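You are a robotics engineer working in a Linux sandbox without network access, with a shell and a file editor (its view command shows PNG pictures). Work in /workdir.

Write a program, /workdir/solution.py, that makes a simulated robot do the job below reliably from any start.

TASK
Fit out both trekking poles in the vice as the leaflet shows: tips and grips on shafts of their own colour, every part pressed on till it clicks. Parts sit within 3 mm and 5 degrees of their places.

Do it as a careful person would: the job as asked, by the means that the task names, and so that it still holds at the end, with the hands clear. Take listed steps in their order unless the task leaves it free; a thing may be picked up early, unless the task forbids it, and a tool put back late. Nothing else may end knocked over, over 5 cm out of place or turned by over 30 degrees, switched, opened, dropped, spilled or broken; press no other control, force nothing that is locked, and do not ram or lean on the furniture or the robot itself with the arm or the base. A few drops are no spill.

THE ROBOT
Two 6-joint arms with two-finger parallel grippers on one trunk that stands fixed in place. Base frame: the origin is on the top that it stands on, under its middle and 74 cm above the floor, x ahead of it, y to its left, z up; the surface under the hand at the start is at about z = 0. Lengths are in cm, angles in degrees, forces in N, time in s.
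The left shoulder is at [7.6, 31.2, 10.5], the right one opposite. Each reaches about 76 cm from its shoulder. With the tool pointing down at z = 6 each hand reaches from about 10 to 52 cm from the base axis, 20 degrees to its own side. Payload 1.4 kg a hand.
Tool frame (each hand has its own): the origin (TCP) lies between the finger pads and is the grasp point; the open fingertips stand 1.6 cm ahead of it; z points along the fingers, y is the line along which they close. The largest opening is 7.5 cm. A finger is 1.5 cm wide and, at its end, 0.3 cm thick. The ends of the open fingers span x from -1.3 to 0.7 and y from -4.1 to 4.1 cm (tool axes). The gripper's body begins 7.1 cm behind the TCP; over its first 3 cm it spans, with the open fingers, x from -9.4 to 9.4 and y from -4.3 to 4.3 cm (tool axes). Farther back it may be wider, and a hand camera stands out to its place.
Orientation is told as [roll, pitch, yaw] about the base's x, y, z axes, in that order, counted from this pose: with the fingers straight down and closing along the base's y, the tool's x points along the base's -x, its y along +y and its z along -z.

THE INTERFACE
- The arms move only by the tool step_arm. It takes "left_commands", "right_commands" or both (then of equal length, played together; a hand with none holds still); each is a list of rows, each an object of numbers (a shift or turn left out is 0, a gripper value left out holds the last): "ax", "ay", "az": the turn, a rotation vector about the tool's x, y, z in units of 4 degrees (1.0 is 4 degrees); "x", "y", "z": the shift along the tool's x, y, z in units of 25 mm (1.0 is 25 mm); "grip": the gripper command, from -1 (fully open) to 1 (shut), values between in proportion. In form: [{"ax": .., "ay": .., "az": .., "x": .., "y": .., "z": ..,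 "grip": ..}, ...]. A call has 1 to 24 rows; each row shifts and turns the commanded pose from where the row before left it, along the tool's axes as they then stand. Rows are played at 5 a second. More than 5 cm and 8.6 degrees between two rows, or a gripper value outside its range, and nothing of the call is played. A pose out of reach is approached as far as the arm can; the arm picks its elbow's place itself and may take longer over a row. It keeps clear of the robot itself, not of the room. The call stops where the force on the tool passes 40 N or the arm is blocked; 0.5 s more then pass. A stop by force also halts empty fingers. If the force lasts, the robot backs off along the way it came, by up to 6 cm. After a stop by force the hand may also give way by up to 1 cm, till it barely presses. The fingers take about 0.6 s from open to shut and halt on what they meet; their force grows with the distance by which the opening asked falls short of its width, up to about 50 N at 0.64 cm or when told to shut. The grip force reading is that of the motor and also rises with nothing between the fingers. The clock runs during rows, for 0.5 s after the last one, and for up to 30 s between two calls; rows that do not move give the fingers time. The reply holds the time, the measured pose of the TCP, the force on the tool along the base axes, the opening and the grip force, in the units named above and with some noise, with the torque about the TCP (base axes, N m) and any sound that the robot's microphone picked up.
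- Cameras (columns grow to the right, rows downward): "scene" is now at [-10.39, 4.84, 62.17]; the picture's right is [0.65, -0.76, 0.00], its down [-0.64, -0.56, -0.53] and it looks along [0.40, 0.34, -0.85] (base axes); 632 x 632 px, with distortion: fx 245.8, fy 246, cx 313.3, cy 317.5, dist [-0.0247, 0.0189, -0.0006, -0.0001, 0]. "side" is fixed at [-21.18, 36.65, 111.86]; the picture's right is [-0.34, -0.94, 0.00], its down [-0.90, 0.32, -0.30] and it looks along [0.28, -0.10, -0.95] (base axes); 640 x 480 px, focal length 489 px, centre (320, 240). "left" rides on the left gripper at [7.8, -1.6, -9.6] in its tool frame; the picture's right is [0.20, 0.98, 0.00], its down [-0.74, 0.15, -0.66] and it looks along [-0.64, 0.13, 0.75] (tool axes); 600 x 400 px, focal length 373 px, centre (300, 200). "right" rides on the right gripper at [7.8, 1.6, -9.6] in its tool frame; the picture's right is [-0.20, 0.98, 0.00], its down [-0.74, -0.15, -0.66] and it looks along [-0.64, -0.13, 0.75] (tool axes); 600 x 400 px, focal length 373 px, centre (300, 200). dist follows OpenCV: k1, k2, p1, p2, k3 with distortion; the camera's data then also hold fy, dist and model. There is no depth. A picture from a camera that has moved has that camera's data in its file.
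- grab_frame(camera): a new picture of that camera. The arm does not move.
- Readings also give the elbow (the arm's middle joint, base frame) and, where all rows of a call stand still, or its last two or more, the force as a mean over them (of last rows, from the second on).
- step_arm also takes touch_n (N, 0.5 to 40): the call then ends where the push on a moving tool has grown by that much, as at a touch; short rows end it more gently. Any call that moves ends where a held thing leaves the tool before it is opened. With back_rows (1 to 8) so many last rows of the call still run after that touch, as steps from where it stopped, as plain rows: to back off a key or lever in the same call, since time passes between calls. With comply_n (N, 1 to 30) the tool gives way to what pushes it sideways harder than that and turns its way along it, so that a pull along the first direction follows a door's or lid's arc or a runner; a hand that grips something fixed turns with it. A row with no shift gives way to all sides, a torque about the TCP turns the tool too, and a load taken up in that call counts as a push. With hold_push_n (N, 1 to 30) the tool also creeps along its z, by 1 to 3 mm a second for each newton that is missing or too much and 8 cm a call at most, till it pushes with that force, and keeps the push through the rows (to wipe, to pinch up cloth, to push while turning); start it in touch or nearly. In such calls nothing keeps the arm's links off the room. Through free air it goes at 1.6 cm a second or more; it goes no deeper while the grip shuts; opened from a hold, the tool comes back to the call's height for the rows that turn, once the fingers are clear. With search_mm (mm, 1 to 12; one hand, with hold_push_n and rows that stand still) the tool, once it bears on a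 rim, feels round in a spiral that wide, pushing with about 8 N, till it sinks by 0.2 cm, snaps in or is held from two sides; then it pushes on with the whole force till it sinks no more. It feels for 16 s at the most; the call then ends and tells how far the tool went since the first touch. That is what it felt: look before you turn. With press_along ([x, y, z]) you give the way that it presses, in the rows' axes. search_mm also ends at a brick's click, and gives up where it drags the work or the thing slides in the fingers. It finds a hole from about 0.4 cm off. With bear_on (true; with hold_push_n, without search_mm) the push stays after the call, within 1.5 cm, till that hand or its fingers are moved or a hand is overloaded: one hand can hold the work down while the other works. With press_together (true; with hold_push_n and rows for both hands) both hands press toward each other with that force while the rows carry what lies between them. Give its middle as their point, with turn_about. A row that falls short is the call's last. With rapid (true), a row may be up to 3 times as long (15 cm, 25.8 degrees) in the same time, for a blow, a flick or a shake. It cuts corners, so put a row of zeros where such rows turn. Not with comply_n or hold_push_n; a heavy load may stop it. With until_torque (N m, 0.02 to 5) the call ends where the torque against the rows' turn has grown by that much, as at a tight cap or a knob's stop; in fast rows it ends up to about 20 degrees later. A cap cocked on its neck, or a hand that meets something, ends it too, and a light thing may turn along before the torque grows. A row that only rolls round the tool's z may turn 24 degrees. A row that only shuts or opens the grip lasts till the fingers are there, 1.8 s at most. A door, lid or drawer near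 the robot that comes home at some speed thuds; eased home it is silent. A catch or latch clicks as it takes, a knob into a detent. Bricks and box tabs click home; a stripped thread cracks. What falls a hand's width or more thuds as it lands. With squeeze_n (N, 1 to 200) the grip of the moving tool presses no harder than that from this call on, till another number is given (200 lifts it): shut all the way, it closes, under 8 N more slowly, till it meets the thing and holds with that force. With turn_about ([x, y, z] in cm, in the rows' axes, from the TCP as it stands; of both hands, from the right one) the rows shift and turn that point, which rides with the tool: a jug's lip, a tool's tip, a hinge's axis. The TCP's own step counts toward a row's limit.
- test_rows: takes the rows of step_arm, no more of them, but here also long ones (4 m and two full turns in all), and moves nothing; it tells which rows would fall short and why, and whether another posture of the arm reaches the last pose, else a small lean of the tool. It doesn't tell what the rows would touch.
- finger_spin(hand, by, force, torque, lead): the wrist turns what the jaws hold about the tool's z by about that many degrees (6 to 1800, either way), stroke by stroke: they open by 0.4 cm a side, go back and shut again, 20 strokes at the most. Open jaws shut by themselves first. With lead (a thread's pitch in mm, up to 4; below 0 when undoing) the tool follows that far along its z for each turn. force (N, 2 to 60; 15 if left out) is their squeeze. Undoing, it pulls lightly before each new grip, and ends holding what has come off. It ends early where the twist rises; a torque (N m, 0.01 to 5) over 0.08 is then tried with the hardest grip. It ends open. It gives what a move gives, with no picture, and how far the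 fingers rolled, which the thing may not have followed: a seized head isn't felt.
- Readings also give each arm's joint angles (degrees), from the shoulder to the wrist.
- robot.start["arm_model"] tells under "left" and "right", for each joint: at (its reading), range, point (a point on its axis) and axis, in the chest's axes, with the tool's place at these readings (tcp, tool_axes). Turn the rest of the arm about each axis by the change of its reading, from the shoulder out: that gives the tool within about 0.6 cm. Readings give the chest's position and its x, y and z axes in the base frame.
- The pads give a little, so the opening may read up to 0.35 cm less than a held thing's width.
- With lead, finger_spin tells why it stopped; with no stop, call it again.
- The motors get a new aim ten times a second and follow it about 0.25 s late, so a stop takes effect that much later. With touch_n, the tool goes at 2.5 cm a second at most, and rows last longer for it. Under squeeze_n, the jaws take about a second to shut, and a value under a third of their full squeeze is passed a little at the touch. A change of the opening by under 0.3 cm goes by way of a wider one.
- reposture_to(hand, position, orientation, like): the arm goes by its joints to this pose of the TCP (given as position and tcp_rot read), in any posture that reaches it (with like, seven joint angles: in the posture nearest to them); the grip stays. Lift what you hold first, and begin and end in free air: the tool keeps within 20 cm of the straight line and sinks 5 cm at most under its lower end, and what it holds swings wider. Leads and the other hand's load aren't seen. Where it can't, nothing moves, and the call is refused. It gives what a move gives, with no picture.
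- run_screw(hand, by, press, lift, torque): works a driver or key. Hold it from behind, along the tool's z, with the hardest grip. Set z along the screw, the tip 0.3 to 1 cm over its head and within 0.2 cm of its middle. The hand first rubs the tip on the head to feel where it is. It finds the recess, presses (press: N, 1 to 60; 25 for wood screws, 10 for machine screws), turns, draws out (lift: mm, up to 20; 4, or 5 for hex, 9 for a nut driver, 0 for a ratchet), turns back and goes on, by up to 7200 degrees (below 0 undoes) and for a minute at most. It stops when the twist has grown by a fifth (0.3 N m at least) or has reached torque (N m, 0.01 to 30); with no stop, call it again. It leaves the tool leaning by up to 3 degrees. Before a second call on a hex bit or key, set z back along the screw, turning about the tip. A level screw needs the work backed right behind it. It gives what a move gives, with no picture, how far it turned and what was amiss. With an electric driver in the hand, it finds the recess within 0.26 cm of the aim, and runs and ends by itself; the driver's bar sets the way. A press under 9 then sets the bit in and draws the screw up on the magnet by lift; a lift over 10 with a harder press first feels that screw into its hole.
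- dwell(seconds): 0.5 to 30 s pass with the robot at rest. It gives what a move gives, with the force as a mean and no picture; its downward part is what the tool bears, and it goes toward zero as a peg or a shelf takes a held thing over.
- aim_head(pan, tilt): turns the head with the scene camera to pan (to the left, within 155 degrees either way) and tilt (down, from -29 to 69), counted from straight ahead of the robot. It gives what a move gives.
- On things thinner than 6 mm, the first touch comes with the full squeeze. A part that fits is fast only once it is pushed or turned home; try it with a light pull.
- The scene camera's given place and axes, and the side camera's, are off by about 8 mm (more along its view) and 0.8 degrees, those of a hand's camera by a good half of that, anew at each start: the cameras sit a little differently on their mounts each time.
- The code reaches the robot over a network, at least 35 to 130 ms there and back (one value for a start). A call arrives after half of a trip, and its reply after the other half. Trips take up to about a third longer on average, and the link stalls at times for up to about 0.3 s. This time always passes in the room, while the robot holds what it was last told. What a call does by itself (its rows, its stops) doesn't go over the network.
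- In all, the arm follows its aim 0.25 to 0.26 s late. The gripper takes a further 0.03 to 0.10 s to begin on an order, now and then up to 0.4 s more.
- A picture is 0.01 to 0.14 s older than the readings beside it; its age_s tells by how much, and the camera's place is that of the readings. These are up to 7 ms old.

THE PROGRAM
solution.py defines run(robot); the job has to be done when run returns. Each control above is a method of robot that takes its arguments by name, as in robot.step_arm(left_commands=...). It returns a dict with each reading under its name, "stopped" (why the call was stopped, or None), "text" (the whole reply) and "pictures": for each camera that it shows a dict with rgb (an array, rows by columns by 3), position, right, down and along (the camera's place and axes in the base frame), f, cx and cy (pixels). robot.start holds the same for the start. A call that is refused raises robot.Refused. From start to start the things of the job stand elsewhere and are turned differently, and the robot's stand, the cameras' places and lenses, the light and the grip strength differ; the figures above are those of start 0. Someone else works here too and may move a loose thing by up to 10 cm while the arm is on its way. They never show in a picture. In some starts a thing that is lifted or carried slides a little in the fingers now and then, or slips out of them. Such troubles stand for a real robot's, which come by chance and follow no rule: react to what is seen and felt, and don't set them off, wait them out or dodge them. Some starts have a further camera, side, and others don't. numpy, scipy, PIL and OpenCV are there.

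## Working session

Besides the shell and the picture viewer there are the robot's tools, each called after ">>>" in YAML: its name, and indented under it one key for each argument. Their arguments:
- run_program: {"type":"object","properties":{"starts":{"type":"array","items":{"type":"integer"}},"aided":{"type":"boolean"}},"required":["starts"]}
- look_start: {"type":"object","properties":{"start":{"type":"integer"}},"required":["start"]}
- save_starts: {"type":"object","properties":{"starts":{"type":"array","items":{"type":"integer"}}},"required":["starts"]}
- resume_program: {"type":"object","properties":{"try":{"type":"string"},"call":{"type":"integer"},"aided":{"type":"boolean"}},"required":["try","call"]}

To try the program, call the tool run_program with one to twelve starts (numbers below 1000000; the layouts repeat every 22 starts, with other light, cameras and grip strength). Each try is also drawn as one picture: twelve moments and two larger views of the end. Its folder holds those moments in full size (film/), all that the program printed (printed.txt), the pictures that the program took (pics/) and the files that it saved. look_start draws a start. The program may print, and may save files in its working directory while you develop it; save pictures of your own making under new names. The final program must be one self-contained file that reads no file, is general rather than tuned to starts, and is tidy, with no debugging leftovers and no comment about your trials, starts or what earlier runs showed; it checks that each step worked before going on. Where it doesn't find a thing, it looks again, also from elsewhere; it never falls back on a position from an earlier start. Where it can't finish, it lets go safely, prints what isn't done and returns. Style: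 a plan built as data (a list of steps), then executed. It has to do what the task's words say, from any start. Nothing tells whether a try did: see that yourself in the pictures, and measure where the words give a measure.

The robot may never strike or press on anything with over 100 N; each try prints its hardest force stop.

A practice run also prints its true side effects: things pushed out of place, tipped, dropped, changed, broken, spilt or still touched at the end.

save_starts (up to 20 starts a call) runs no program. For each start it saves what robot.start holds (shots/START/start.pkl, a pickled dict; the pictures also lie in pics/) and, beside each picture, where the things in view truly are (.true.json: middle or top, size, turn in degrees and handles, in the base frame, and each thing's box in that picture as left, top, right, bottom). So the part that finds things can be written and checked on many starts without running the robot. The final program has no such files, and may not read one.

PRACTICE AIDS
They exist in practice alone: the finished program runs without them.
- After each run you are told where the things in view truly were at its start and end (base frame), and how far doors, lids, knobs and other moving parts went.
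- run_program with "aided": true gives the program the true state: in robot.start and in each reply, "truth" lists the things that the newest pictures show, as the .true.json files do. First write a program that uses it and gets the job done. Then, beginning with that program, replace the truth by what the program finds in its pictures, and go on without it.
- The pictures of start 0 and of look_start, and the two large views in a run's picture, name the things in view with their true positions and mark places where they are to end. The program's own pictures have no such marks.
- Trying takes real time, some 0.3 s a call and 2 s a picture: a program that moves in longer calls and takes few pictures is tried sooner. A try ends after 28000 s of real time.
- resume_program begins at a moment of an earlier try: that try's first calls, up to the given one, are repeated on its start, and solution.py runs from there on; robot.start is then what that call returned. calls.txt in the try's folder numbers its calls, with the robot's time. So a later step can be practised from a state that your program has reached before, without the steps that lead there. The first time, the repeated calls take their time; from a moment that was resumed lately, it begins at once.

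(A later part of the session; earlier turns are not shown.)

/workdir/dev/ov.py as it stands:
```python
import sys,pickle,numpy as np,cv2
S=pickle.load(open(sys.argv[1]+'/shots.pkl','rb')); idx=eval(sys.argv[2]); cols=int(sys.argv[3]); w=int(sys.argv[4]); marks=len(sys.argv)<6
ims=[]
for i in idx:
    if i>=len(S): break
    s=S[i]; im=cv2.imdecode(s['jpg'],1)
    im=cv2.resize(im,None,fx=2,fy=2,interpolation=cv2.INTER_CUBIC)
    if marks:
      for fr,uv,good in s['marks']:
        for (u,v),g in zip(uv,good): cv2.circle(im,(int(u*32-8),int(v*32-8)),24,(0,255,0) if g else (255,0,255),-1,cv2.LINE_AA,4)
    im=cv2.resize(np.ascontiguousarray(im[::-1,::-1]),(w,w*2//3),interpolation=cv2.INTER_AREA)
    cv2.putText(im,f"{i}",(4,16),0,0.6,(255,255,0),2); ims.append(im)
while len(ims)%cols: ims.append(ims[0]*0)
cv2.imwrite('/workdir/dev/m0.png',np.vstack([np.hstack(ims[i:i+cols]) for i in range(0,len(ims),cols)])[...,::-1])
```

```bash
cd /workdir; d=$(ls -d runs/* | tail -1); wc $d/log.txt; head -c 14000 $d/log.txt
```

```text
  589  6960 40300 runs/011_start2/log.txt
begin
  #1 t=3 4 rows   [30.66 29.81 16.84] F [-0.9 -0.1 -1.9] w 7.48 0.1 
  #2 t=5 7 rows   [21.05 29.91 18.11] F [ 0.1 -0.3  1.3] w 7.48 0.0 
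viewpoint 13
route [np.float64(18.1), np.float64(18.1), np.float64(13.3), np.float64(13.3)]
  #4 t=9 10 rows   [14.96 23.24 13.29] F [0.6 0.9 1.4] w 7.48 0.1 
  #5 t=10 1 rows  grip -0.33 [14.96 23.2  13.27] F [-0.7  0.7 -1. ] w 5.0 0.1 
    pic0 tool  [ 0.21  0.3  -0.52 -0.15  0.   -0.01] ok 0.94 n=97 
  #7 t=11 1 rows  grip 0.33 [14.94 23.12 13.25] F [0.1 0.7 0.7] w 2.5 0.1 
    pic1 tool  [ 0.21  0.31 -0.53 -0.14  0.01  0.  ] ok 0.99 n=102 
  #9 t=12 1 rows  grip -1.00 [14.98 23.17 13.24] F [ 0.   0.3 -0.2] w 7.52 0.0 
    pic2 tool  [ 0.22  0.31 -0.55 -0.13  0.02  0.03] ok 0.90 n=94 
    pic3 vice  [ 0.49 -2.1   0.23 -0.46 -2.69 -1.97] ok 0.73 n=410 
pick blue tip
viewpoint 17
route [np.float64(13.3), np.float64(31.0), np.float64(31.0), np.float64(17.2)]
  #13 t=19 10 rows   [16.26 22.17 31.03] F [-0.1  0.1  1.9] w 7.52 0.1 
  #14 t=22 11 rows   [16.17  5.53 30.92] F [ 0.8  2.4 -3.2] w 7.52 0.1 
  #15 t=24 8 rows   [16.18  5.53 17.25] F [ 0.9 -3.4  1.7] w 7.52 0.0 
    pic4 blue  [ 1.09 -0.51 -0.13  0.29 -0.12 -2.19] ok 0.90 n=490 
choose blue tip [   5.   -147.38  -49.61] twists -80.0
  #19 t=31 1 rows  grip 0.04 [16.17  5.55 17.27] F [ 0.8 -1.2 -0.2] w 3.63 0.1 
route [np.float64(17.3), np.float64(17.3), np.float64(11.1), np.float64(11.1)]
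  #20 t=36 19 rows   [20.32 -4.02 11.01] F [-0.5  1.6 -1.1] w 3.63 0.0 
    pic5 blue  [-0.26  0.08  0.04  0.1  -0.27  0.02] ok 0.72 n=478 {'blue foot': 0.3}
  #22 t=39 8 rows   [20.59 -4.29  5.47] F [ 0.7 -2.7  0.8] w 3.63 0.1 
    pic6 blue  [-0.05 -0.01  0.08 -0.09 -0.05 -0.02] ok 0.76 n=559 {'blue foot': 0.1}
  #24 t=40 1 rows   [20.68 -4.22  5.38] F [ 0.2 -2.1  0.6] w 3.63 0.0 
    pic7 blue  [ 0.03 -0.01  0.03 -0.04  0.02 -0.02] ok 0.77 n=562 {'blue foot': 0.1}
  #26 t=42 2 rows   [20.74 -4.09  4.27] F [ 0.4 -1.   1.3] w 3.63 0.1 
    pic8 blue  [-0.02 -0.02  0.01 -0.05 -0.03  0.01] ok 0.76 n=522 
  #28 t=43 1 rows   [20.71 -4.16  4.21] F [-1.5  1.5 -1.6] w 3.63 0.2 
    pic9 blue  [ 0.01  0.01 -0.01 -0.02 -0.03 -0.  ] ok 0.74 n=518 
  #30 t=45 1 rows  grip 1.00 [20.71 -4.14  4.35] F [-1.4  1.6  0.1] w 1.52 50.6 
  #31 t=46 6 rows   [20.71 -4.2   7.08] F [-0.1  2.2 -1.4] w 1.52 50.3 
    pic10 part  [0. 0. 0. 0. 0. 0.] FAILED 0.22 n=156 
    pic10 blue  [ 0.07  0.04 -0.02  0.03  0.    0.12] ok 0.73 n=375 {'blue foot': 0.4}
    BELIEF blue tip [20.72 -5.05  7.39] foot 3.81 tilt 0.2 TRUE ([20.4, -4.6, 7.3], 0, [3.7, 10.9])
route [np.float64(7.1), np.float64(7.1), np.float64(11.9), np.float64(11.9)]
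  #33 t=54 23 rows   [15.82 18.85 12.11] F [ 0.5  0.2 -0.4] w 1.52 50.5 
    pic11 part  [0. 0. 0. 0. 0. 0.] FAILED 0.28 n=156 
    pic11 vice  [-0.01  0.04  0.03  0.02  0.05 -0.08] ok 0.81 n=326 
    BELIEF blue tip [16.4  18.   12.86] foot 9.28 tilt 0.2 TRUE ([16.2, 18.4, 12.7], 1, [9.1, 16.3])
  #35 t=56 2 rows   [15.61 19.   10.67] F [ 0.5 -0.9 -0.5] w 1.52 51.3 
    pic12 part  [0. 0. 0. 0. 0. 0.] FAILED 0.28 n=156 
    pic12 vice  [ 0.03  0.    0.02  0.03  0.02 -0.01] ok 0.79 n=354 
  #37 t=57 1 rows   [15.65 18.88 10.6 ] F [0.7 0.1 0.5] w 1.52 51.1 
    pic13 part  [0. 0. 0. 0. 0. 0.] FAILED 0.28 n=155 
    pic13 vice  [ 0.03  0.04  0.    0.03 -0.01  0.15] ok 0.77 n=351 
    BELIEF blue tip [16.26 18.06 11.36] foot 7.78 tilt 0.3 TRUE ([16.1, 18.5, 11.2], 0, [7.6, 14.8])
  #39 t=60 5 rows   [15.62 18.88 10.29] F [ 0.3 -0.1  0.4] w 1.52 50.7 
    pic14 part  [0. 0. 0. 0. 0. 0.] FAILED 0.30 n=155 
    pic14 vice  [-0.01 -0.01  0.01  0.02  0.03  0.  ] ok 0.78 n=352 
    BELIEF blue tip [16.23 18.05 11.05] foot 7.47 tilt 0.3 TRUE ([16.0, 18.5, 10.9], 0, [7.3, 14.5])
  #41 t=62 5 rows   [15.54 18.92 10.03] F [0.6 0.1 1.4] w 1.52 51.0 
    pic15 part  [0. 0. 0. 0. 0. 0.] FAILED 0.30 n=155 
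    pic15 vice  [-0.02  0.01 -0.    0.02  0.03  0.01] ok 0.81 n=355 
    BELIEF blue tip [16.18 18.1  10.78] foot 7.20 tilt 0.3 TRUE ([16.0, 18.5, 10.6], 0, [7.0, 14.3])
  #43 t=64 5 rows   [15.57 18.91  9.82] F [0.5 0.3 5.7] w 1.52 50.8 
    pic16 part  [0. 0. 0. 0. 0. 0.] FAILED 0.31 n=153 
    pic16 vice  [ 0.01 -0.01  0.   -0.   -0.01  0.02] ok 0.81 n=360 
    BELIEF blue tip [16.17 18.11 10.59] foot 7.01 tilt 0.3 TRUE ([16.0, 18.5, 10.4], 0, [6.8, 14.1])
  #45 t=67 5 rows   [15.57 18.95  9.46] F [ 0.  -0.7  5.1] w 1.52 51.1 
    pic17 part  [0. 0. 0. 0. 0. 0.] FAILED 0.28 n=148 
    pic17 vice  [-0.02 -0.03  0.01 -0.    0.04 -0.09] ok 0.80 n=360 
    BELIEF blue tip [16.19 18.11 10.24] foot 6.66 tilt 0.2 TRUE ([16.0, 18.5, 10.1], 0, [6.5, 13.7])
  #47 t=69 5 rows   [15.58 18.93  9.28] F [ 0.2 -0.4  9.2] w 1.52 51.3 
    pic18 part  [0. 0. 0. 0. 0. 0.] FAILED 0.26 n=147 
    pic18 vice  [ 0.02  0.01  0.    0.   -0.    0.02] ok 0.79 n=361 
    BELIEF blue tip [16.18 18.1  10.07] foot 6.49 tilt 0.2 TRUE ([16.0, 18.5, 9.9], 0, [6.3, 13.5])
  #49 t=71 5 rows   [15.55 18.96  9.01] F [-0.7 -1.4 12.6] w 1.52 50.7 
    pic19 part  [0. 0. 0. 0. 0. 0.] FAILED 0.28 n=147 
    pic19 vice  [ 0.01 -0.02  0.02 -0.02  0.02 -0.03] ok 0.79 n=366 
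    BELIEF blue tip [16.19 18.11  9.8 ] foot 6.22 tilt 0.1 TRUE ([16.0, 18.5, 9.7], 1, [6.1, 13.3])
  #51 t=74 5 rows   [15.51 18.9   8.72] F [ 0.2  0.2 16.3] w 1.52 51.1 {'heard': 'snap'}
    pic20 part  [0. 0. 0. 0. 0. 0.] FAILED 0.25 n=148 
    pic20 vice  [ 0.04  0.03  0.01 -0.01 -0.02  0.13] ok 0.79 n=369 
    BELIEF blue tip [16.17 18.1   9.52] foot 5.94 tilt 0.2 TRUE ([16.0, 18.5, 9.4], 1, [5.8, 13.0])
  #53 t=76 5 rows   [15.49 18.91  8.6 ] F [-0.7 -0.6 19.6] w 1.52 51.1 
    pic21 part  [0. 0. 0. 0. 0. 0.] FAILED 0.24 n=147 
    pic21 vice  [ 0.04 -0.02  0.06 -0.14 -0.06  0.09] ok 0.78 n=373 
    BELIEF blue tip [16.17 18.1   9.45] foot 5.87 tilt 0.3 TRUE ([16.0, 18.5, 9.4], 1, [5.7, 13.0])
  #55 t=78 5 rows   [15.36 19.05  8.4 ] F [ 0.8  0.  25.6] w 1.52 51.1 
    pic22 part  [0. 0. 0. 0. 0. 0.] FAILED 0.22 n=148 
    pic22 vice  [ 0.  0.  0. -0. -0. -0.] FAILED 0.13 n=378 
    BELIEF blue tip [16.05 18.24  9.24] foot 5.66 tilt 0.1 TRUE ([16.0, 18.5, 9.4], 1, [5.7, 13.0])
  #57 t=81 5 rows   [15.37 19.11  8.33] F [ 0.8 -1.3 36.9] w 1.52 51.1 
    pic23 part  [0. 0. 0. 0. 0. 0.] FAILED 0.24 n=148 
    pic23 vice  [ 0.  0.  0. -0. -0. -0.] FAILED 0.12 n=377 
    BELIEF blue tip [16.05 18.27  9.18] foot 5.60 tilt 0.2 TRUE ([15.9, 18.5, 9.4], 1, [5.7, 13.0])
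clock: 80.8
left_position: [15.37, 19.11, 8.33]
left_tcp_rot: [-1.8, -5.1, -48.8]
left_force: [0.8, -1.3, 36.9]
left_mean force: [0.64, -1.48, 37.44]
left_ft_torque: [-0.07, -0.19, -0.01]
left_gripper_width: 1.52
left_finger_force: 51.1
left_joint angles: [47.5, -23.4, 0.0, 131.9, 66.5, 88.1, -1.2]
left_elbow: [0.49, 36.17, 34.71]
right_position: [39.86, -29.82, 13.09]
right_tcp_rot: [0.1, -0.2, -0.2]
right_force: [0.1, 0.6, -0.5]
right_mean force: [0.27, 0.19, -0.2]
right_ft_torque: [-0.05, 0.0, -0.01]
right_gripper_width: 7.51
right_finger_force: 0.0
right_joint angles: [0.2, 24.9, 0.0, 72.7, 82.2, 89.9, 0.4]
right_elbow: [19.06, -30.23, 34.16]
left joints allow a turn about the tool's z of: [0.0, -130.0]
chest position: [0.02, 0.01, 10.5]
chest axes: [[1.0, 0.0, 0.0002], [0.0, 1.0, 0.0002], [-0.0002, -0.0002, 1.0]]
head pan, tilt: [29.8, 65.4]
  #59 t=84 1 rows  grip 0.04 [15.51 18.92  8.74] F [ 0.8 -0.3 -0.1] w 3.61 0.1 
    pic24 vice  [-0.04  0.05 -0.06  0.12  0.05 -0.04] ok 0.80 n=325 
    pic24 part  [0. 0. 0. 0. 0. 0.] FAILED 0.23 n=209 
    BELIEF blue tip [16.17 18.16  9.56] foot 5.98 tilt 0.9 TRUE ([16.0, 18.5, 9.4], 1, [5.8, 13.0])
  #61 t=86 4 rows   [15.61 18.81 10.  ] F [ 0.9  1.  -1.4] w 3.61 0.1 
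    pic25 vice  [-0.01  0.02 -0.01  0.06  0.02  0.01] ok 0.77 n=297 
    pic25 part  [ 0.   -0.06  0.09 -0.16 -0.25  0.01] ok 0.57 n=195 
    BELIEF blue tip [16.12 18.12  9.47] foot 5.89 tilt 1.2 TRUE ([16.0, 18.5, 9.4], 1, [5.8, 13.0])
pick blue basket
viewpoint 17
route [np.float64(10.0), np.float64(31.0), np.float64(31.0), np.float64(17.4)]
  #64 t=91 12 rows   [15.76 18.69 31.08] F [-0.5 -0.1 -2.2] w 3.61 0.2 
  #65 t=94 10 rows   [18.25  3.1  30.96] F [ 1.9 -1.6  2.2] w 3.61 0.2 
  #66 t=96 8 rows   [18.2   3.12 17.5 ] F [ 0.9 -1.7  0.8] w 3.61 0.1 
    pic26 blue  [-0.03 -0.06 -0.01 -0.08  0.04 -0.11] ok 0.87 n=336 
choose blue basket [ 10.   -83.91 -49.44] twists -20.0
  #70 t=102 1 rows  grip -0.20 [18.2   3.12 17.45] F [-0.1 -0.7  0. ] w 4.53 0.1 
route [np.float64(17.5), np.float64(19.0), np.float64(19.0), np.float64(5.6)]
  #71 t=104 3 rows   [18.1   3.03 18.99] F [ 0.1  2.  -1.7] w 4.53 0.2 
  #72 t=106 9 rows   [ 25.71 -10.06  18.99] F [-1.2  2.4 -1.4] w 4.53 0.1 
  #73 t=108 8 rows   [ 25.55 -10.15   5.65] F [ 1.6 -1.2  0.4] w 4.53 0.1 
    pic27 blue  [ 0.11  0.04  0.09 -0.17 -0.02  0.14] ok 0.70 n=577 
  #75 t=110 1 rows   [ 25.61 -10.1    5.32] F [-1.   0.1  0.9] w 4.53 0.1 
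    pic28 blue  [ 0.04  0.    0.02 -0.02  0.04 -0.01] ok 0.71 n=578 
  #77 t=111 2 rows   [ 25.51 -10.19   4.45] F [ 1.5 -2.9  8.1] w 4.53 0.1 
    pic29 blue  [ 0.02 -0.01  0.05 -0.07  0.03  0.06] ok 0.69 n=489 
  #79 t=112 1 rows   [ 25.53 -10.16   4.4 ] F [ 1.3 -2.  10.1] w 4.53 0.1 
    pic30 blue  [ 0.01 -0.02  0.05 -0.06  0.01  0.04] ok 0.70 n=490 
  #81 t=113 1 rows   [ 25.47 -10.18   4.33] F [ 0.4  0.8 13.2] w 4.53 0.1 
    pic31 blue  [ 0.04 -0.    0.06 -0.07  0.05  0.07] ok 0.69 n=489 
  #83 t=114 1 rows   [ 25.5  -10.16   4.29] F [ 1.3 -1.9 16.6] w 4.53 0.0 
    pic32 blue  [-0.01 -0.02  0.06 -0.02  0.01  0.06] ok 0.71 n=489 
  #85 t=116 1 rows  grip 1.00 [ 25.45 -10.16   4.06] F [-0.3  0.  12. ] w 2.39 51.6 
  #86 t=118 6 rows   [25.39 -9.99  6.19] F [-0.7  2.4 -0.7] w 2.39 51.6 
    pic33 part  [-0.04 -0.03 -0.23  0.12 -1.18 -0.  ] ok 0.71 n=172 
    pic33 blue  [-0.02  0.04 -0.14 -0.   -0.14 -0.19] ok 0.72 n=413 
    BELIEF blue basket [ 25.82 -10.88   3.77] foot 2.97 tilt 0.5 TRUE ([25.6, -10.3, 3.7], 1, [2.9, 4.6])
route [np.float64(6.2), np.float64(31.0), np.float64(31.0), np.float64(17.3)]
  #88 t=124 13 rows   [ 25.44 -10.23  30.97] F [ 1.1 -3.1  2.4] w 2.39 50.5 
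  #89 t=128 17 rows   [15.77 18.85 30.92] F [1.6 1.6 0.2] w 2.39 51.2 
  #90 t=130 10 rows   [15.72 18.98 17.27] F [ 0.2 -1.2  1.3] w 2.39 50.4 
    pic34 part  [ 0.09  0.   -0.13  0.02  0.4   0.  ] ok 0.70 n=204 
    pic34 vice  [ 0.02  0.01  0.02  0.02 -0.1   0.06] ok 0.66 n=299 
    BELIEF blue basket [16.06 18.17 15.54] foot 14.74 tilt 0.4 TRUE ([15.9, 18.6, 15.3], 1, [14.5, 16.2])
  #92 t=132 2 rows   [15.84 18.84 15.81] F [ 0.  -0.9  2.1] w 2.39 51.1 
    pic35 part  [ 0.02 -0.   -0.03 -0.03  0.12 -0.  ] ok 0.69 n=206 
    pic35 vice  [-0.03 -0.02  0.01 -0.02  0.01 -0.08] ok 0.68 n=320 
    BELIEF blue basket [16.19 18.06 14.1 ] foot 13.30 tilt 0.6 TRUE ([16.1, 18.5, 13.9], 1, [13.0, 14.8])
  #94 t=134 5 rows   [15.77 18.74 12.07] F [ 1.5 -0.4 -0.1] w 2.39 50.5 
    pic36 part  [ 0.01  0.   -0.01 -0.02  0.08 -0.  ] ok 0.63 n=194 
    pic36 vice  [-0.    0.02 -0.    0.1  -0.02 -0.06] ok 0.69 n=388 
    BELIEF blue basket [16.18 18.02 10.35] foot 9.55 tilt 0.3 TRUE ([16.1, 18.4, 10.1], 1, [9.3, 11.0])
  #96 t=136 5 rows   [15.85 18.77 11.75] F [ 0.4 -1.9  1.3] w 2.39 50.5 
    pic37 part  [ 0.01 -0.   -0.01 -0.03  0.08 -0.  ] ok 0.67 n=188 
    pic37 vice  [-0.01 -0.01  0.01  0.02 -0.01 -0.05] ok 0.68 n=394 
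    BELIEF blue basket [16.21 18.05 10.04] foot 9.24 tilt 0.3 TRUE ([16.1, 18.5, 9.8], 1, [9.0, 10.7])
  #98 t=138 5 rows   [15.76 18.84 11.47] F [ 1.2 -0.7  0.5] w 2.39 51.3 
    pic38 part  [ 0.01  0.   -0.01  0.    0.04  0.  ] ok 0.63 n=188 
    pic38 vice  [ 0.02  0.01  0.01  0.03 -0.04  0.05] ok 0.67 n=394 
    BELIEF blue basket [16.16 18.15  9.78] foot 8.98 tilt 0.3 TRUE ([16.1, 18.5, 9.5], 1, [8.7, 10.4])
  #100 t=141 5 rows   [15.81 18.83 11.2 ] F [-0.5 -0.4  0.8] w 2.39 51.1 
    pic39 part  [ 0.    0.   -0.01 -0.01  0.02 -0.  ] ok 0.63 n=189 
    pic39 vice  [-0.03 -0.01  0.    0.01  0.02 -0.06] ok 0.67 n=397 {'blue tip': 0.4}
    BELIEF blue basket [16.18 18.14  9.53] foot 8.73 tilt 0.4 TRUE ([16.1, 18.5, 9.3], 1, [8.4, 10.1])
  #102 t=143 5 rows   [15.75 18.8  10.84] F [-0.1 -0.3  1.3] w 2.39 51.4 
    pic40 part  [ 0.   -0.   -0.    0.03  0.09  0.  ] ok 0.62 n=189 
    pic40 vice  [ 0.03  0.03  0.01  0.03 -0.03  0.08] ok 0.66 n=399 {'blue tip': 0.4}
    BELIEF blue basket [16.14 18.14  9.17] foot 8.37 tilt 0.5 TRUE ([16.1, 18.5, 8.9], 1, [8.1, 9.8])
  #104 t=145 5 rows   [15.77 18.83 10.58] F [-0.9  0.3  0.7] w 2.39 51.0 
    pic41 part  [-0.    0.   -0.    0.02 -0.02  0.  ] ok 0.59 n=187 
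    pic41 vice  [-0.03 -0.01 -0.    0.02  0.04 -0.05] ok 0.67 n=399 {'blue tip': 0.4}
    BELIEF blue basket [16.16 18.14  8.91] foot 8.11 tilt 0.5 TRUE ([16.1, 18.5, 8.7], 1, [7.8, 9.5])
  #106 t=147 5 rows   [15.77 18.82 10.25] F [-1.  -0.8  1. ] w 2.39 50.6 
    pic42 part  [ 0.01 -0.   -0.   -0.07  0.04 -0.  ] ok 0.61 n=185 
    pic42 vice  [ 0.   -0.01 -0.01  0.02  0.01 -0.01] ok 0.68 n=403 {'blue tip': 0.3}
    BELIEF blue basket [16.13 18.16  8.6 ] foot 7.80 tilt 0.5 TRUE ([16.1, 18.5, 8.3], 1, [7.5, 9.2])
  #108 t=150 5 rows   [15.71 18.77 10.01] F [1.2 0.7 1.1] w 2.39 50.9 
    pic43 part  [0.   0.   0.   0.04 0.04 0.  ] ok 0.64 n=184 
    pic43 vice  [ 0.04  0.02  0.   -0.02 -0.03  0.09] ok 0.67 n=409 {'blue tip': 0.3}
    BELIEF blue basket [16.12 18.12  8.3 ] foot 7.50 tilt 0.6 TRUE ([16.0, 18.5, 8.1], 1, [7.2, 8.9])
  #110 t=152 5 rows   [15.7  18.77  9.74] F [0.7 0.1 3. ] w 2.39 51.2 {'heard': 'snap'}
    pic44 part  [ 0.   -0.   -0.    0.04 -0.04  0.  ] ok 0.62 n=181 
    pic44 vice  [-0.01 -0.01  0.    0.04  0.02  0.  ] ok 0.66 n=418 {'blue tip': 0.2}
    BELIEF blue basket [16.1  18.12  8.04] foot 7.24 tilt 0.6 TRUE ([16.0, 18.5, 7.8], 1, [6.9, 8.6])
  #112 t=154 5 rows   [15.64 18.78  9.61] F [ 0.2  1.1 15.9] w 2.39 50.9 
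    pic45 part  [ 0.   -0.    0.    0.05  0.03  0.  ] ok 0.62 n=181 
    pic45 vice  [ 0.04 -0.03  0.05 -0.1  -0.08  0.09] ok 0.62 n=421 {'blue tip': 0.2}
    BELIEF blue basket [16.11 18.12  7.98] foot 7.18 tilt 0.5 TRUE ([16.0, 18.5, 7.8], 1, [7.0, 8.6])
 
```

```bash
cd /workdir; d=runs/011_start2; awk 'NR>215' $d/log.txt | grep -E "^  #|BELIEF|choose|route|FAILED|refused" | sed -E 's/np.float64//g; s/ +/ /g' | awk '/^ #/{l=$0; getline n; while (n ~ /FAILED/) {l=l" FAIL"; getline n}; if (n ~ /BELIEF/) {sub(/.*foot/,"foot",n); print l, n} else {print l; print n}; next} {print}' | sed -E 's/ rows//; s/t=[0-9]+ //' | cut -c1-170 | grep -v "^ BELIEF" | tail -95; python3 dev/ov.py $d "[5,8,10,13,21,24,29,33,35,44]" 4 480
```

```text
route [(11.0), (11.0), (17.3), (17.3)]
 #125 10 [16.01 3.57 17.24] F [0.6 1. 1. ] w 4.53 0.1 
choose blue foot [ 15. -71.79 -49.48] twists 0.0
 #129 1 grip -0.20 [16.01 3.56 17.25] F [ 0.6 0.8 -0.7] w 4.53 0.0 
route [(17.2), (17.2), (7.6), (7.6)]
 #130 10 [18.8 -9.8 7.67] F [0. 0.2 0.8] w 4.53 0.1 
 #132 3 [ 18.82 -10.14 5.69] F [0. 2.8 0.4] w 4.53 0.1 
 #134 2 [ 18.81 -10.02 4.61] F [-0.8 1.7 -0.1] w 4.53 0.0 
 #136 1 [ 19.03 -10.05 4.66] F [-0.8 1.6 0.1] w 4.53 0.2 
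 #138 1 grip 1.00 [ 19.1 -10.04 4.68] F [-0.6 -0.5 -0.5] w 2.42 51.0 
 #139 6 [ 19.19 -10.02 7.59] F [ 0.7 0.2 -1. ] w 2.42 50.9 
route [(7.6), (7.6), (17.6), (17.6)]
 #141 18 [16.03 18.97 17.64] F [ 0.5 -0.8 0.7] w 2.42 50.8  foot 14.58 tilt 1.4 TRUE ([16.3, 18.5, 16.4], 1, [14.5, 18.2])
 #143 2 [15.6 19.12 16.55] F [0.7 0.5 1.3] w 2.42 50.9 
 #145 1 [15.71 19.01 16.42] F [-0.2 -0.4 0.7] w 2.42 50.7 
 #147 1 [15.84 18.78 16.39] F [-0.5 0.3 -1.3] w 2.42 50.3 
 #149 1 [15.89 18.89 16.42] F [ 0.2 -0.1 0. ] w 2.42 50.6 
 #151 5 [15.85 18.95 16.12] F [-1. 0.2 -0.3] w 2.42 51.0  foot 13.04 tilt 0.4 TRUE ([16.1, 18.5, 14.8], 2, [13.0, 16.7])
 #153 5 [15.85 18.9 15.83] F [ 0.8 -0.4 1. ] w 2.42 51.1  foot 12.75 tilt 0.5 TRUE ([16.2, 18.5, 14.5], 2, [12.7, 16.4])
 #155 5 [15.84 18.93 15.49] F [ 0. -1.1 1.6] w 2.42 50.5  foot 12.44 tilt 0.7 TRUE ([16.1, 18.5, 14.2], 2, [12.3, 16.0])
 #157 5 [15.8 18.95 15.17] F [0.7 0.4 1. ] w 2.42 51.2  foot 12.12 tilt 0.9 TRUE ([16.1, 18.5, 13.9], 2, [12.0, 15.7])
 #159 5 [15.8 18.96 14.9 ] F [ 0.6 -0.1 0.9] w 2.42 51.0  foot 11.86 tilt 1.1 TRUE ([16.1, 18.6, 13.6], 2, [11.7, 15.4])
 #161 5 [15.8 18.95 14.56] F [ 0.5 -0.8 0.9] w 2.42 50.6  foot 11.54 tilt 1.3 TRUE ([16.1, 18.6, 13.3], 2, [11.4, 15.1])
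 #163 5 [15.78 18.94 14.27] F [ 1.6 -1.1 0.9] w 2.42 51.0  foot 11.24 tilt 1.5 TRUE ([16.1, 18.6, 12.9], 2, [11.1, 14.8])
 #165 5 [15.77 18.96 13.95] F [ 0.2 -1.2 0.9] w 2.42 50.9  foot 10.93 tilt 1.6 TRUE ([16.1, 18.6, 12.6], 2, [10.8, 14.5])
 #167 5 [15.81 18.78 13.73] F [ 0.4 -0.9 1.6] w 2.42 50.8 {'heard': 'snap'} foot 10.72 tilt 2.2 TRUE ([16.1, 18.4, 12.4], 2, [10.6, 14.3])
 #169 5 [15.78 18.77 13.68] F [-0.1 0. 13.3] w 2.42 51.3  foot 10.70 tilt 2.5 TRUE ([16.1, 18.4, 12.4], 1, [10.6, 14.3])
 #171 5 [15.75 18.84 13.49] F [-1.1 0.9 19.6] w 2.42 50.7  foot 10.57 tilt 2.9 TRUE ([16.1, 18.4, 12.4], 1, [10.6, 14.2])
 #173 5 [15.7 18.91 13.29] F [-1.3 1.2 26.8] w 2.41 51.3  FAIL foot 10.36 tilt 2.7 TRUE ([16.1, 18.4, 12.4], 1, [10.5, 14.2])
 #175 5 [15.86 18.67 13.19] F [-1.4 2.5 30.4] w 2.41 50.4  FAIL foot 10.26 tilt 3.2 TRUE ([16.3, 18.2, 12.3], 4, [10.4, 14.2])
 #177 1 grip -0.20 [15.67 18.86 12.56] F [1. 0. 1.] w 4.51 0.0  foot 10.71 tilt 0.9 TRUE ([16.1, 18.4, 12.4], 2, [10.5, 14.2])
 #179 4 [15.91 18.83 14.84] F [-0.8 0.2 -1.7] w 4.51 0.2  foot 10.71 tilt 0.9 TRUE ([16.1, 18.4, 12.4], 2, [10.5, 14.2])
route [(14.9), (14.9), (17.2), (17.2)]
 #182 9 [18.33 5.92 17.2 ] F [-1.3 1.7 -1.2] w 4.51 0.0 
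choose blue grip [ 5. -59. -63.97] twists 0.0
 #186 1 grip -0.91 [18.34 5.92 17.21] F [-0.5 0.3 0.4] w 7.12 0.0 
route [(17.2), (28.0), (28.0), (11.1)]
 #187 7 [18.25 5.71 27.97] F [-0.8 1.5 -4.3] w 7.12 0.0 
 #188 8 [26.42 -4.11 28.07] F [ 0.7 -1.5 2.8] w 7.12 0.1 
 #189 10 [26.78 -4.27 11.12] F [ 0.9 -3. 1.1] w 7.12 0.0 
 #191 3 [26.54 -4.01 8.97] F [-1.6 2.4 -0.9] w 7.12 0.0 
 #193 2 [26.65 -4.16 8.27] F [-2.4 3.6 -1. ] w 7.12 0.1 
 #195 1 [26.67 -4.11 8.12] F [-0.7 -0.5 1.1] w 7.12 0.1 
 #197 1 grip 1.00 [26.7 -4.13 8.03] F [-0.1 0.2 0.4] w 3.0 51.4 
 #198 6 [26.72 -4.05 11.08] F [-1.8 1.8 -1.1] w 3.0 50.6 
route [(11.1), (11.1), (16.0), (16.0)]
 #200 10 [15.98 9.95 15.92] F [ 0.9 -1.4 0.6] w 3.0 50.9  foot 8.99 tilt 0.3 TRUE ([16.2, 9.4, 15.1], 0, [9.2, 21.1])
 #202 2 [15.79 10.15 14.7 ] F [ 0.6 -2. -0.1] w 3.0 50.8 
 #204 1 [15.8 10.03 14.77] F [ 0.2 1.1 -0.6] w 3.0 50.5 
 #206 5 [15.69 10.06 14.46] F [ 1.1 -0.6 0.4] w 3.0 50.8  foot 7.50 tilt 0.3 TRUE ([15.9, 9.6, 13.7], 0, [7.7, 19.6])
 #208 5 [15.65 10.09 14.18] F [ 1.2 -0.6 0. ] w 3.0 50.6  foot 7.19 tilt 0.7 TRUE ([15.9, 9.6, 13.4], 0, [7.4, 19.3])
 #210 5 [15.76 10.02 13.83] F [-0.1 -0.8 0.6] w 3.0 51.0  foot 6.83 tilt 0.4 TRUE ([15.9, 9.5, 13.0], 0, [7.1, 19.0])
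 #212 5 [15.77 10.01 13.59] F [-0.3 -0.7 -0.1] w 3.0 51.1  foot 6.57 tilt 0.5 TRUE ([15.9, 9.5, 12.8], 0, [6.9, 18.8])
 #214 5 [15.74 9.99 13.28] F [-0.6 0.7 -0.6] w 3.0 50.4  foot 6.29 tilt 0.4 TRUE ([15.9, 9.5, 12.5], 0, [6.5, 18.5])
 #216 5 [15.74 10. 12.98] F [ 1.5 -1.4 1.1] w 3.0 50.6  foot 5.96 tilt 0.3 TRUE ([16.0, 9.5, 12.2], 0, [6.2, 18.1])
 #218 5 [15.75 10.01 12.61] F [ 0.6 -1.4 0.4] w 3.0 51.0  FAIL foot 5.61 tilt 0.3 TRUE ([16.0, 9.5, 11.8], 0, [5.8, 17.8])
 #220 5 [15.75 10.01 12.27] F [ 0.9 -1.8 1.4] w 3.0 50.7  FAIL foot 5.26 tilt 0.3 TRUE ([16.0, 9.5, 11.5], 0, [5.5, 17.4])
 #222 5 [15.69 10.03 12.03] F [ 1.3 -1.4 0.5] w 3.0 51.2  FAIL foot 5.05 tilt 0.2 TRUE ([16.0, 9.5, 11.2], 0, [5.3, 17.2])
 #224 5 [15.7 10. 11.85] F [0.2 0.2 1.1] w 3.0 51.0  FAIL foot 4.86 tilt 0.2 TRUE ([16.0, 9.5, 11.1], 0, [5.1, 17.0])
 #226 5 [15.7 10. 11.54] F [0.1 0.1 0.2] w 3.0 51.2  FAIL foot 4.57 tilt 0.2 TRUE ([16.0, 9.5, 10.8], 0, [4.8, 16.7])
 #228 5 [15.72 9.95 11.25] F [ 1.1 -1.5 5.4] w 3.0 50.9 {'heard': 'snap'} FAIL foot 4.27 tilt 0.2 TRUE ([16.0, 9.5, 10.5], 0, [4.5, 16.4])
 #230 5 [15.69 9.94 11.21] F [ 1.2 -0.9 11.4] w 3.0 50.8  FAIL foot 4.24 tilt 0.2 TRUE ([16.0, 9.5, 10.5], 0, [4.5, 16.4])
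 #232 5 [15.65 9.97 11.14] F [ 1.9 -1.2 20.9] w 3.0 51.2  FAIL foot 4.20 tilt 0.4 TRUE ([16.0, 9.5, 10.5], 0, [4.5, 16.4])
 #234 1 grip -0.37 [15.71 9.94 11.25] F [ 0.8 -0.1 0.1] w 5.15 0.0  foot 4.28 tilt 0.5 TRUE ([16.0, 9.5, 10.5], 0, [4.5, 16.4])
 #236 4 [15.69 10.05 12.9 ] F [-1.4 1.1 -0.7] w 5.15 0.1  foot 4.32 tilt 0.6 TRUE ([16.0, 9.5, 10.5], 0, [4.5, 16.4])
route [(12.9), (22.0), (22.0), (17.4)]
 #239 6 [15.79 10.08 22.08] F [-0.1 0.7 -2. ] w 5.15 0.2 
 #240 6 [15.16 1.58 22.18] F [ 0.3 1.5 -1.9] w 5.15 0.1 
 #241 5 [15.22 1.43 17.37] F [-0.4 -0.6 0.3] w 5.15 0.0 
choose blue cap [ 15. -76.69 -63.92] twists 0.0
 #245 1 grip -0.47 [15.21 1.47 17.33] F [-0.1 -0.1 0.1] w 5.52 0.1 
route [(17.3), (17.3), (6.0), (6.0)]
 #246 9 [14.28 -6.41 5.95] F [0. 0.3 0.8] w 5.52 0.1 
 #248 2 [14.21 -6.41 4.53] F [ 1. -0.3 1.2] w 5.52 0.0 
 #250 2 [14.19 -6.51 3.6 ] F [ 0.8 -2.5 0.4] w 5.52 0.1 
 #252 1 [14.14 -6.35 3.45] F [ 1. -1.1 -0.4] w 5.52 0.1 
 #254 1 [14.22 -6.51 3.63] F [-0.1 1.3 -0.7] w 5.52 0.1 
 #256 1 [14.19 -6.44 3.61] F [-0.2 2.2 -0.5] w 5.52 0.0 
 #258 1 grip 1.00 [14.15 -6.45 3.6 ] F [ 0.4 -1. 2.2] w 3.46 50.9 
 #259 6 [14.25 -6.32 6.41] F [ 0. 0.1 -1.2] w 3.46 50.4 
route [(6.4), (22.0), (22.0), (19.8)]
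 #261 9 [14.19 -6.41 21.97] F [-1.3 3.8 -2.7] w 3.46 51.3 
 #262 10 [15.92 10.14 22.24] F [ 0. -0.6 0.4] w 3.46 50.7 
 #263 4 [15.96 10.1 19.79] F [-0.8 -0.5 1.1] w 3.46 50.8  foot 17.73 tilt 1.5 TRUE ([16.1, 9.3, 18.7], 1, [17.6, 19.7])
 #265 2 [15.96 10.16 18.63] F [-1. -0.3 0.9] w 3.46 51.0  foot 16.52 tilt 0.1 TRUE ([16.1, 9.5, 17.5], 2, [16.4, 18.6])
 #267 5 [15.94 10.14 18.32] F [-0.2 -1.1 1.2] w 3.46 50.5  foot 16.18 tilt 0.3 TRUE ([16.1, 9.4, 17.1], 3, [16.0, 18.2])
 #269 5 [15.91 10.15 18.01] F [-0.1 1.3 -0.2] w 3.46 50.9  foot 15.85 tilt 0.4 TRUE ([16.1, 9.5, 16.8], 3, [15.7, 17.9])
 #271 5 [15.89 10.16 17.78] F [ 0.2 -0.4 6.5] w 3.46 50.5  foot 15.62 tilt 2.1 TRUE ([16.1, 9.5, 16.6], 3, [15.5, 17.7])
 #273 5 [15.85 10.16 17.67] F [-0.6 0.4 9.9] w 3.46 51.0 {'heard': 'snap'} foot 15.50 tilt 2.3 TRUE ([16.0, 9.5, 16.5], 1, [15.5, 17.6])
 #275 5 [15.79 10.13 17.54] F [-1.5 0.9 20.8] w 3.46 51.0  foot 15.39 tilt 2.3 TRUE ([16.0, 9.5, 16.5], 0, [15.5, 17.5])
 #277 5 [15.82 10.12 17.34] F [-1. 0.3 23.3] w 3.46 50.5  foot 15.21 tilt 2.3 TRUE ([16.0, 9.5, 16.5], 0, [15.5, 17.5])
 #279 5 [15.77 10.21 17.16] F [-1. 1.7 27. ] w 3.46 50.9  foot 15.04 tilt 2.0 TRUE ([16.0, 9.5, 16.5], 0, [15.5, 17.5])
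 #281 5 [15.71 10.17 17.09] F [-1.1 2.9 37.3] w 3.46 50.4  foot 14.99 tilt 2.4 TRUE ([16.0, 9.5, 16.5], 0, [15.5, 17.5])
 #283 1 grip -0.47 [15.82 10.04 16.2 ] F [0.5 0.2 2.3] w 5.54 0.1  foot 15.50 tilt 1.6 TRUE ([16.0, 9.5, 16.5], 0, [15.5, 17.5])
 #285 2 [15.84 9.91 17.58] F [ 0. 0.8 -1.9] w 5.54 0.1  foot 15.53 tilt 1.6 TRUE ([16.0, 9.5, 16.5], 0, [15.5, 17.5])
```

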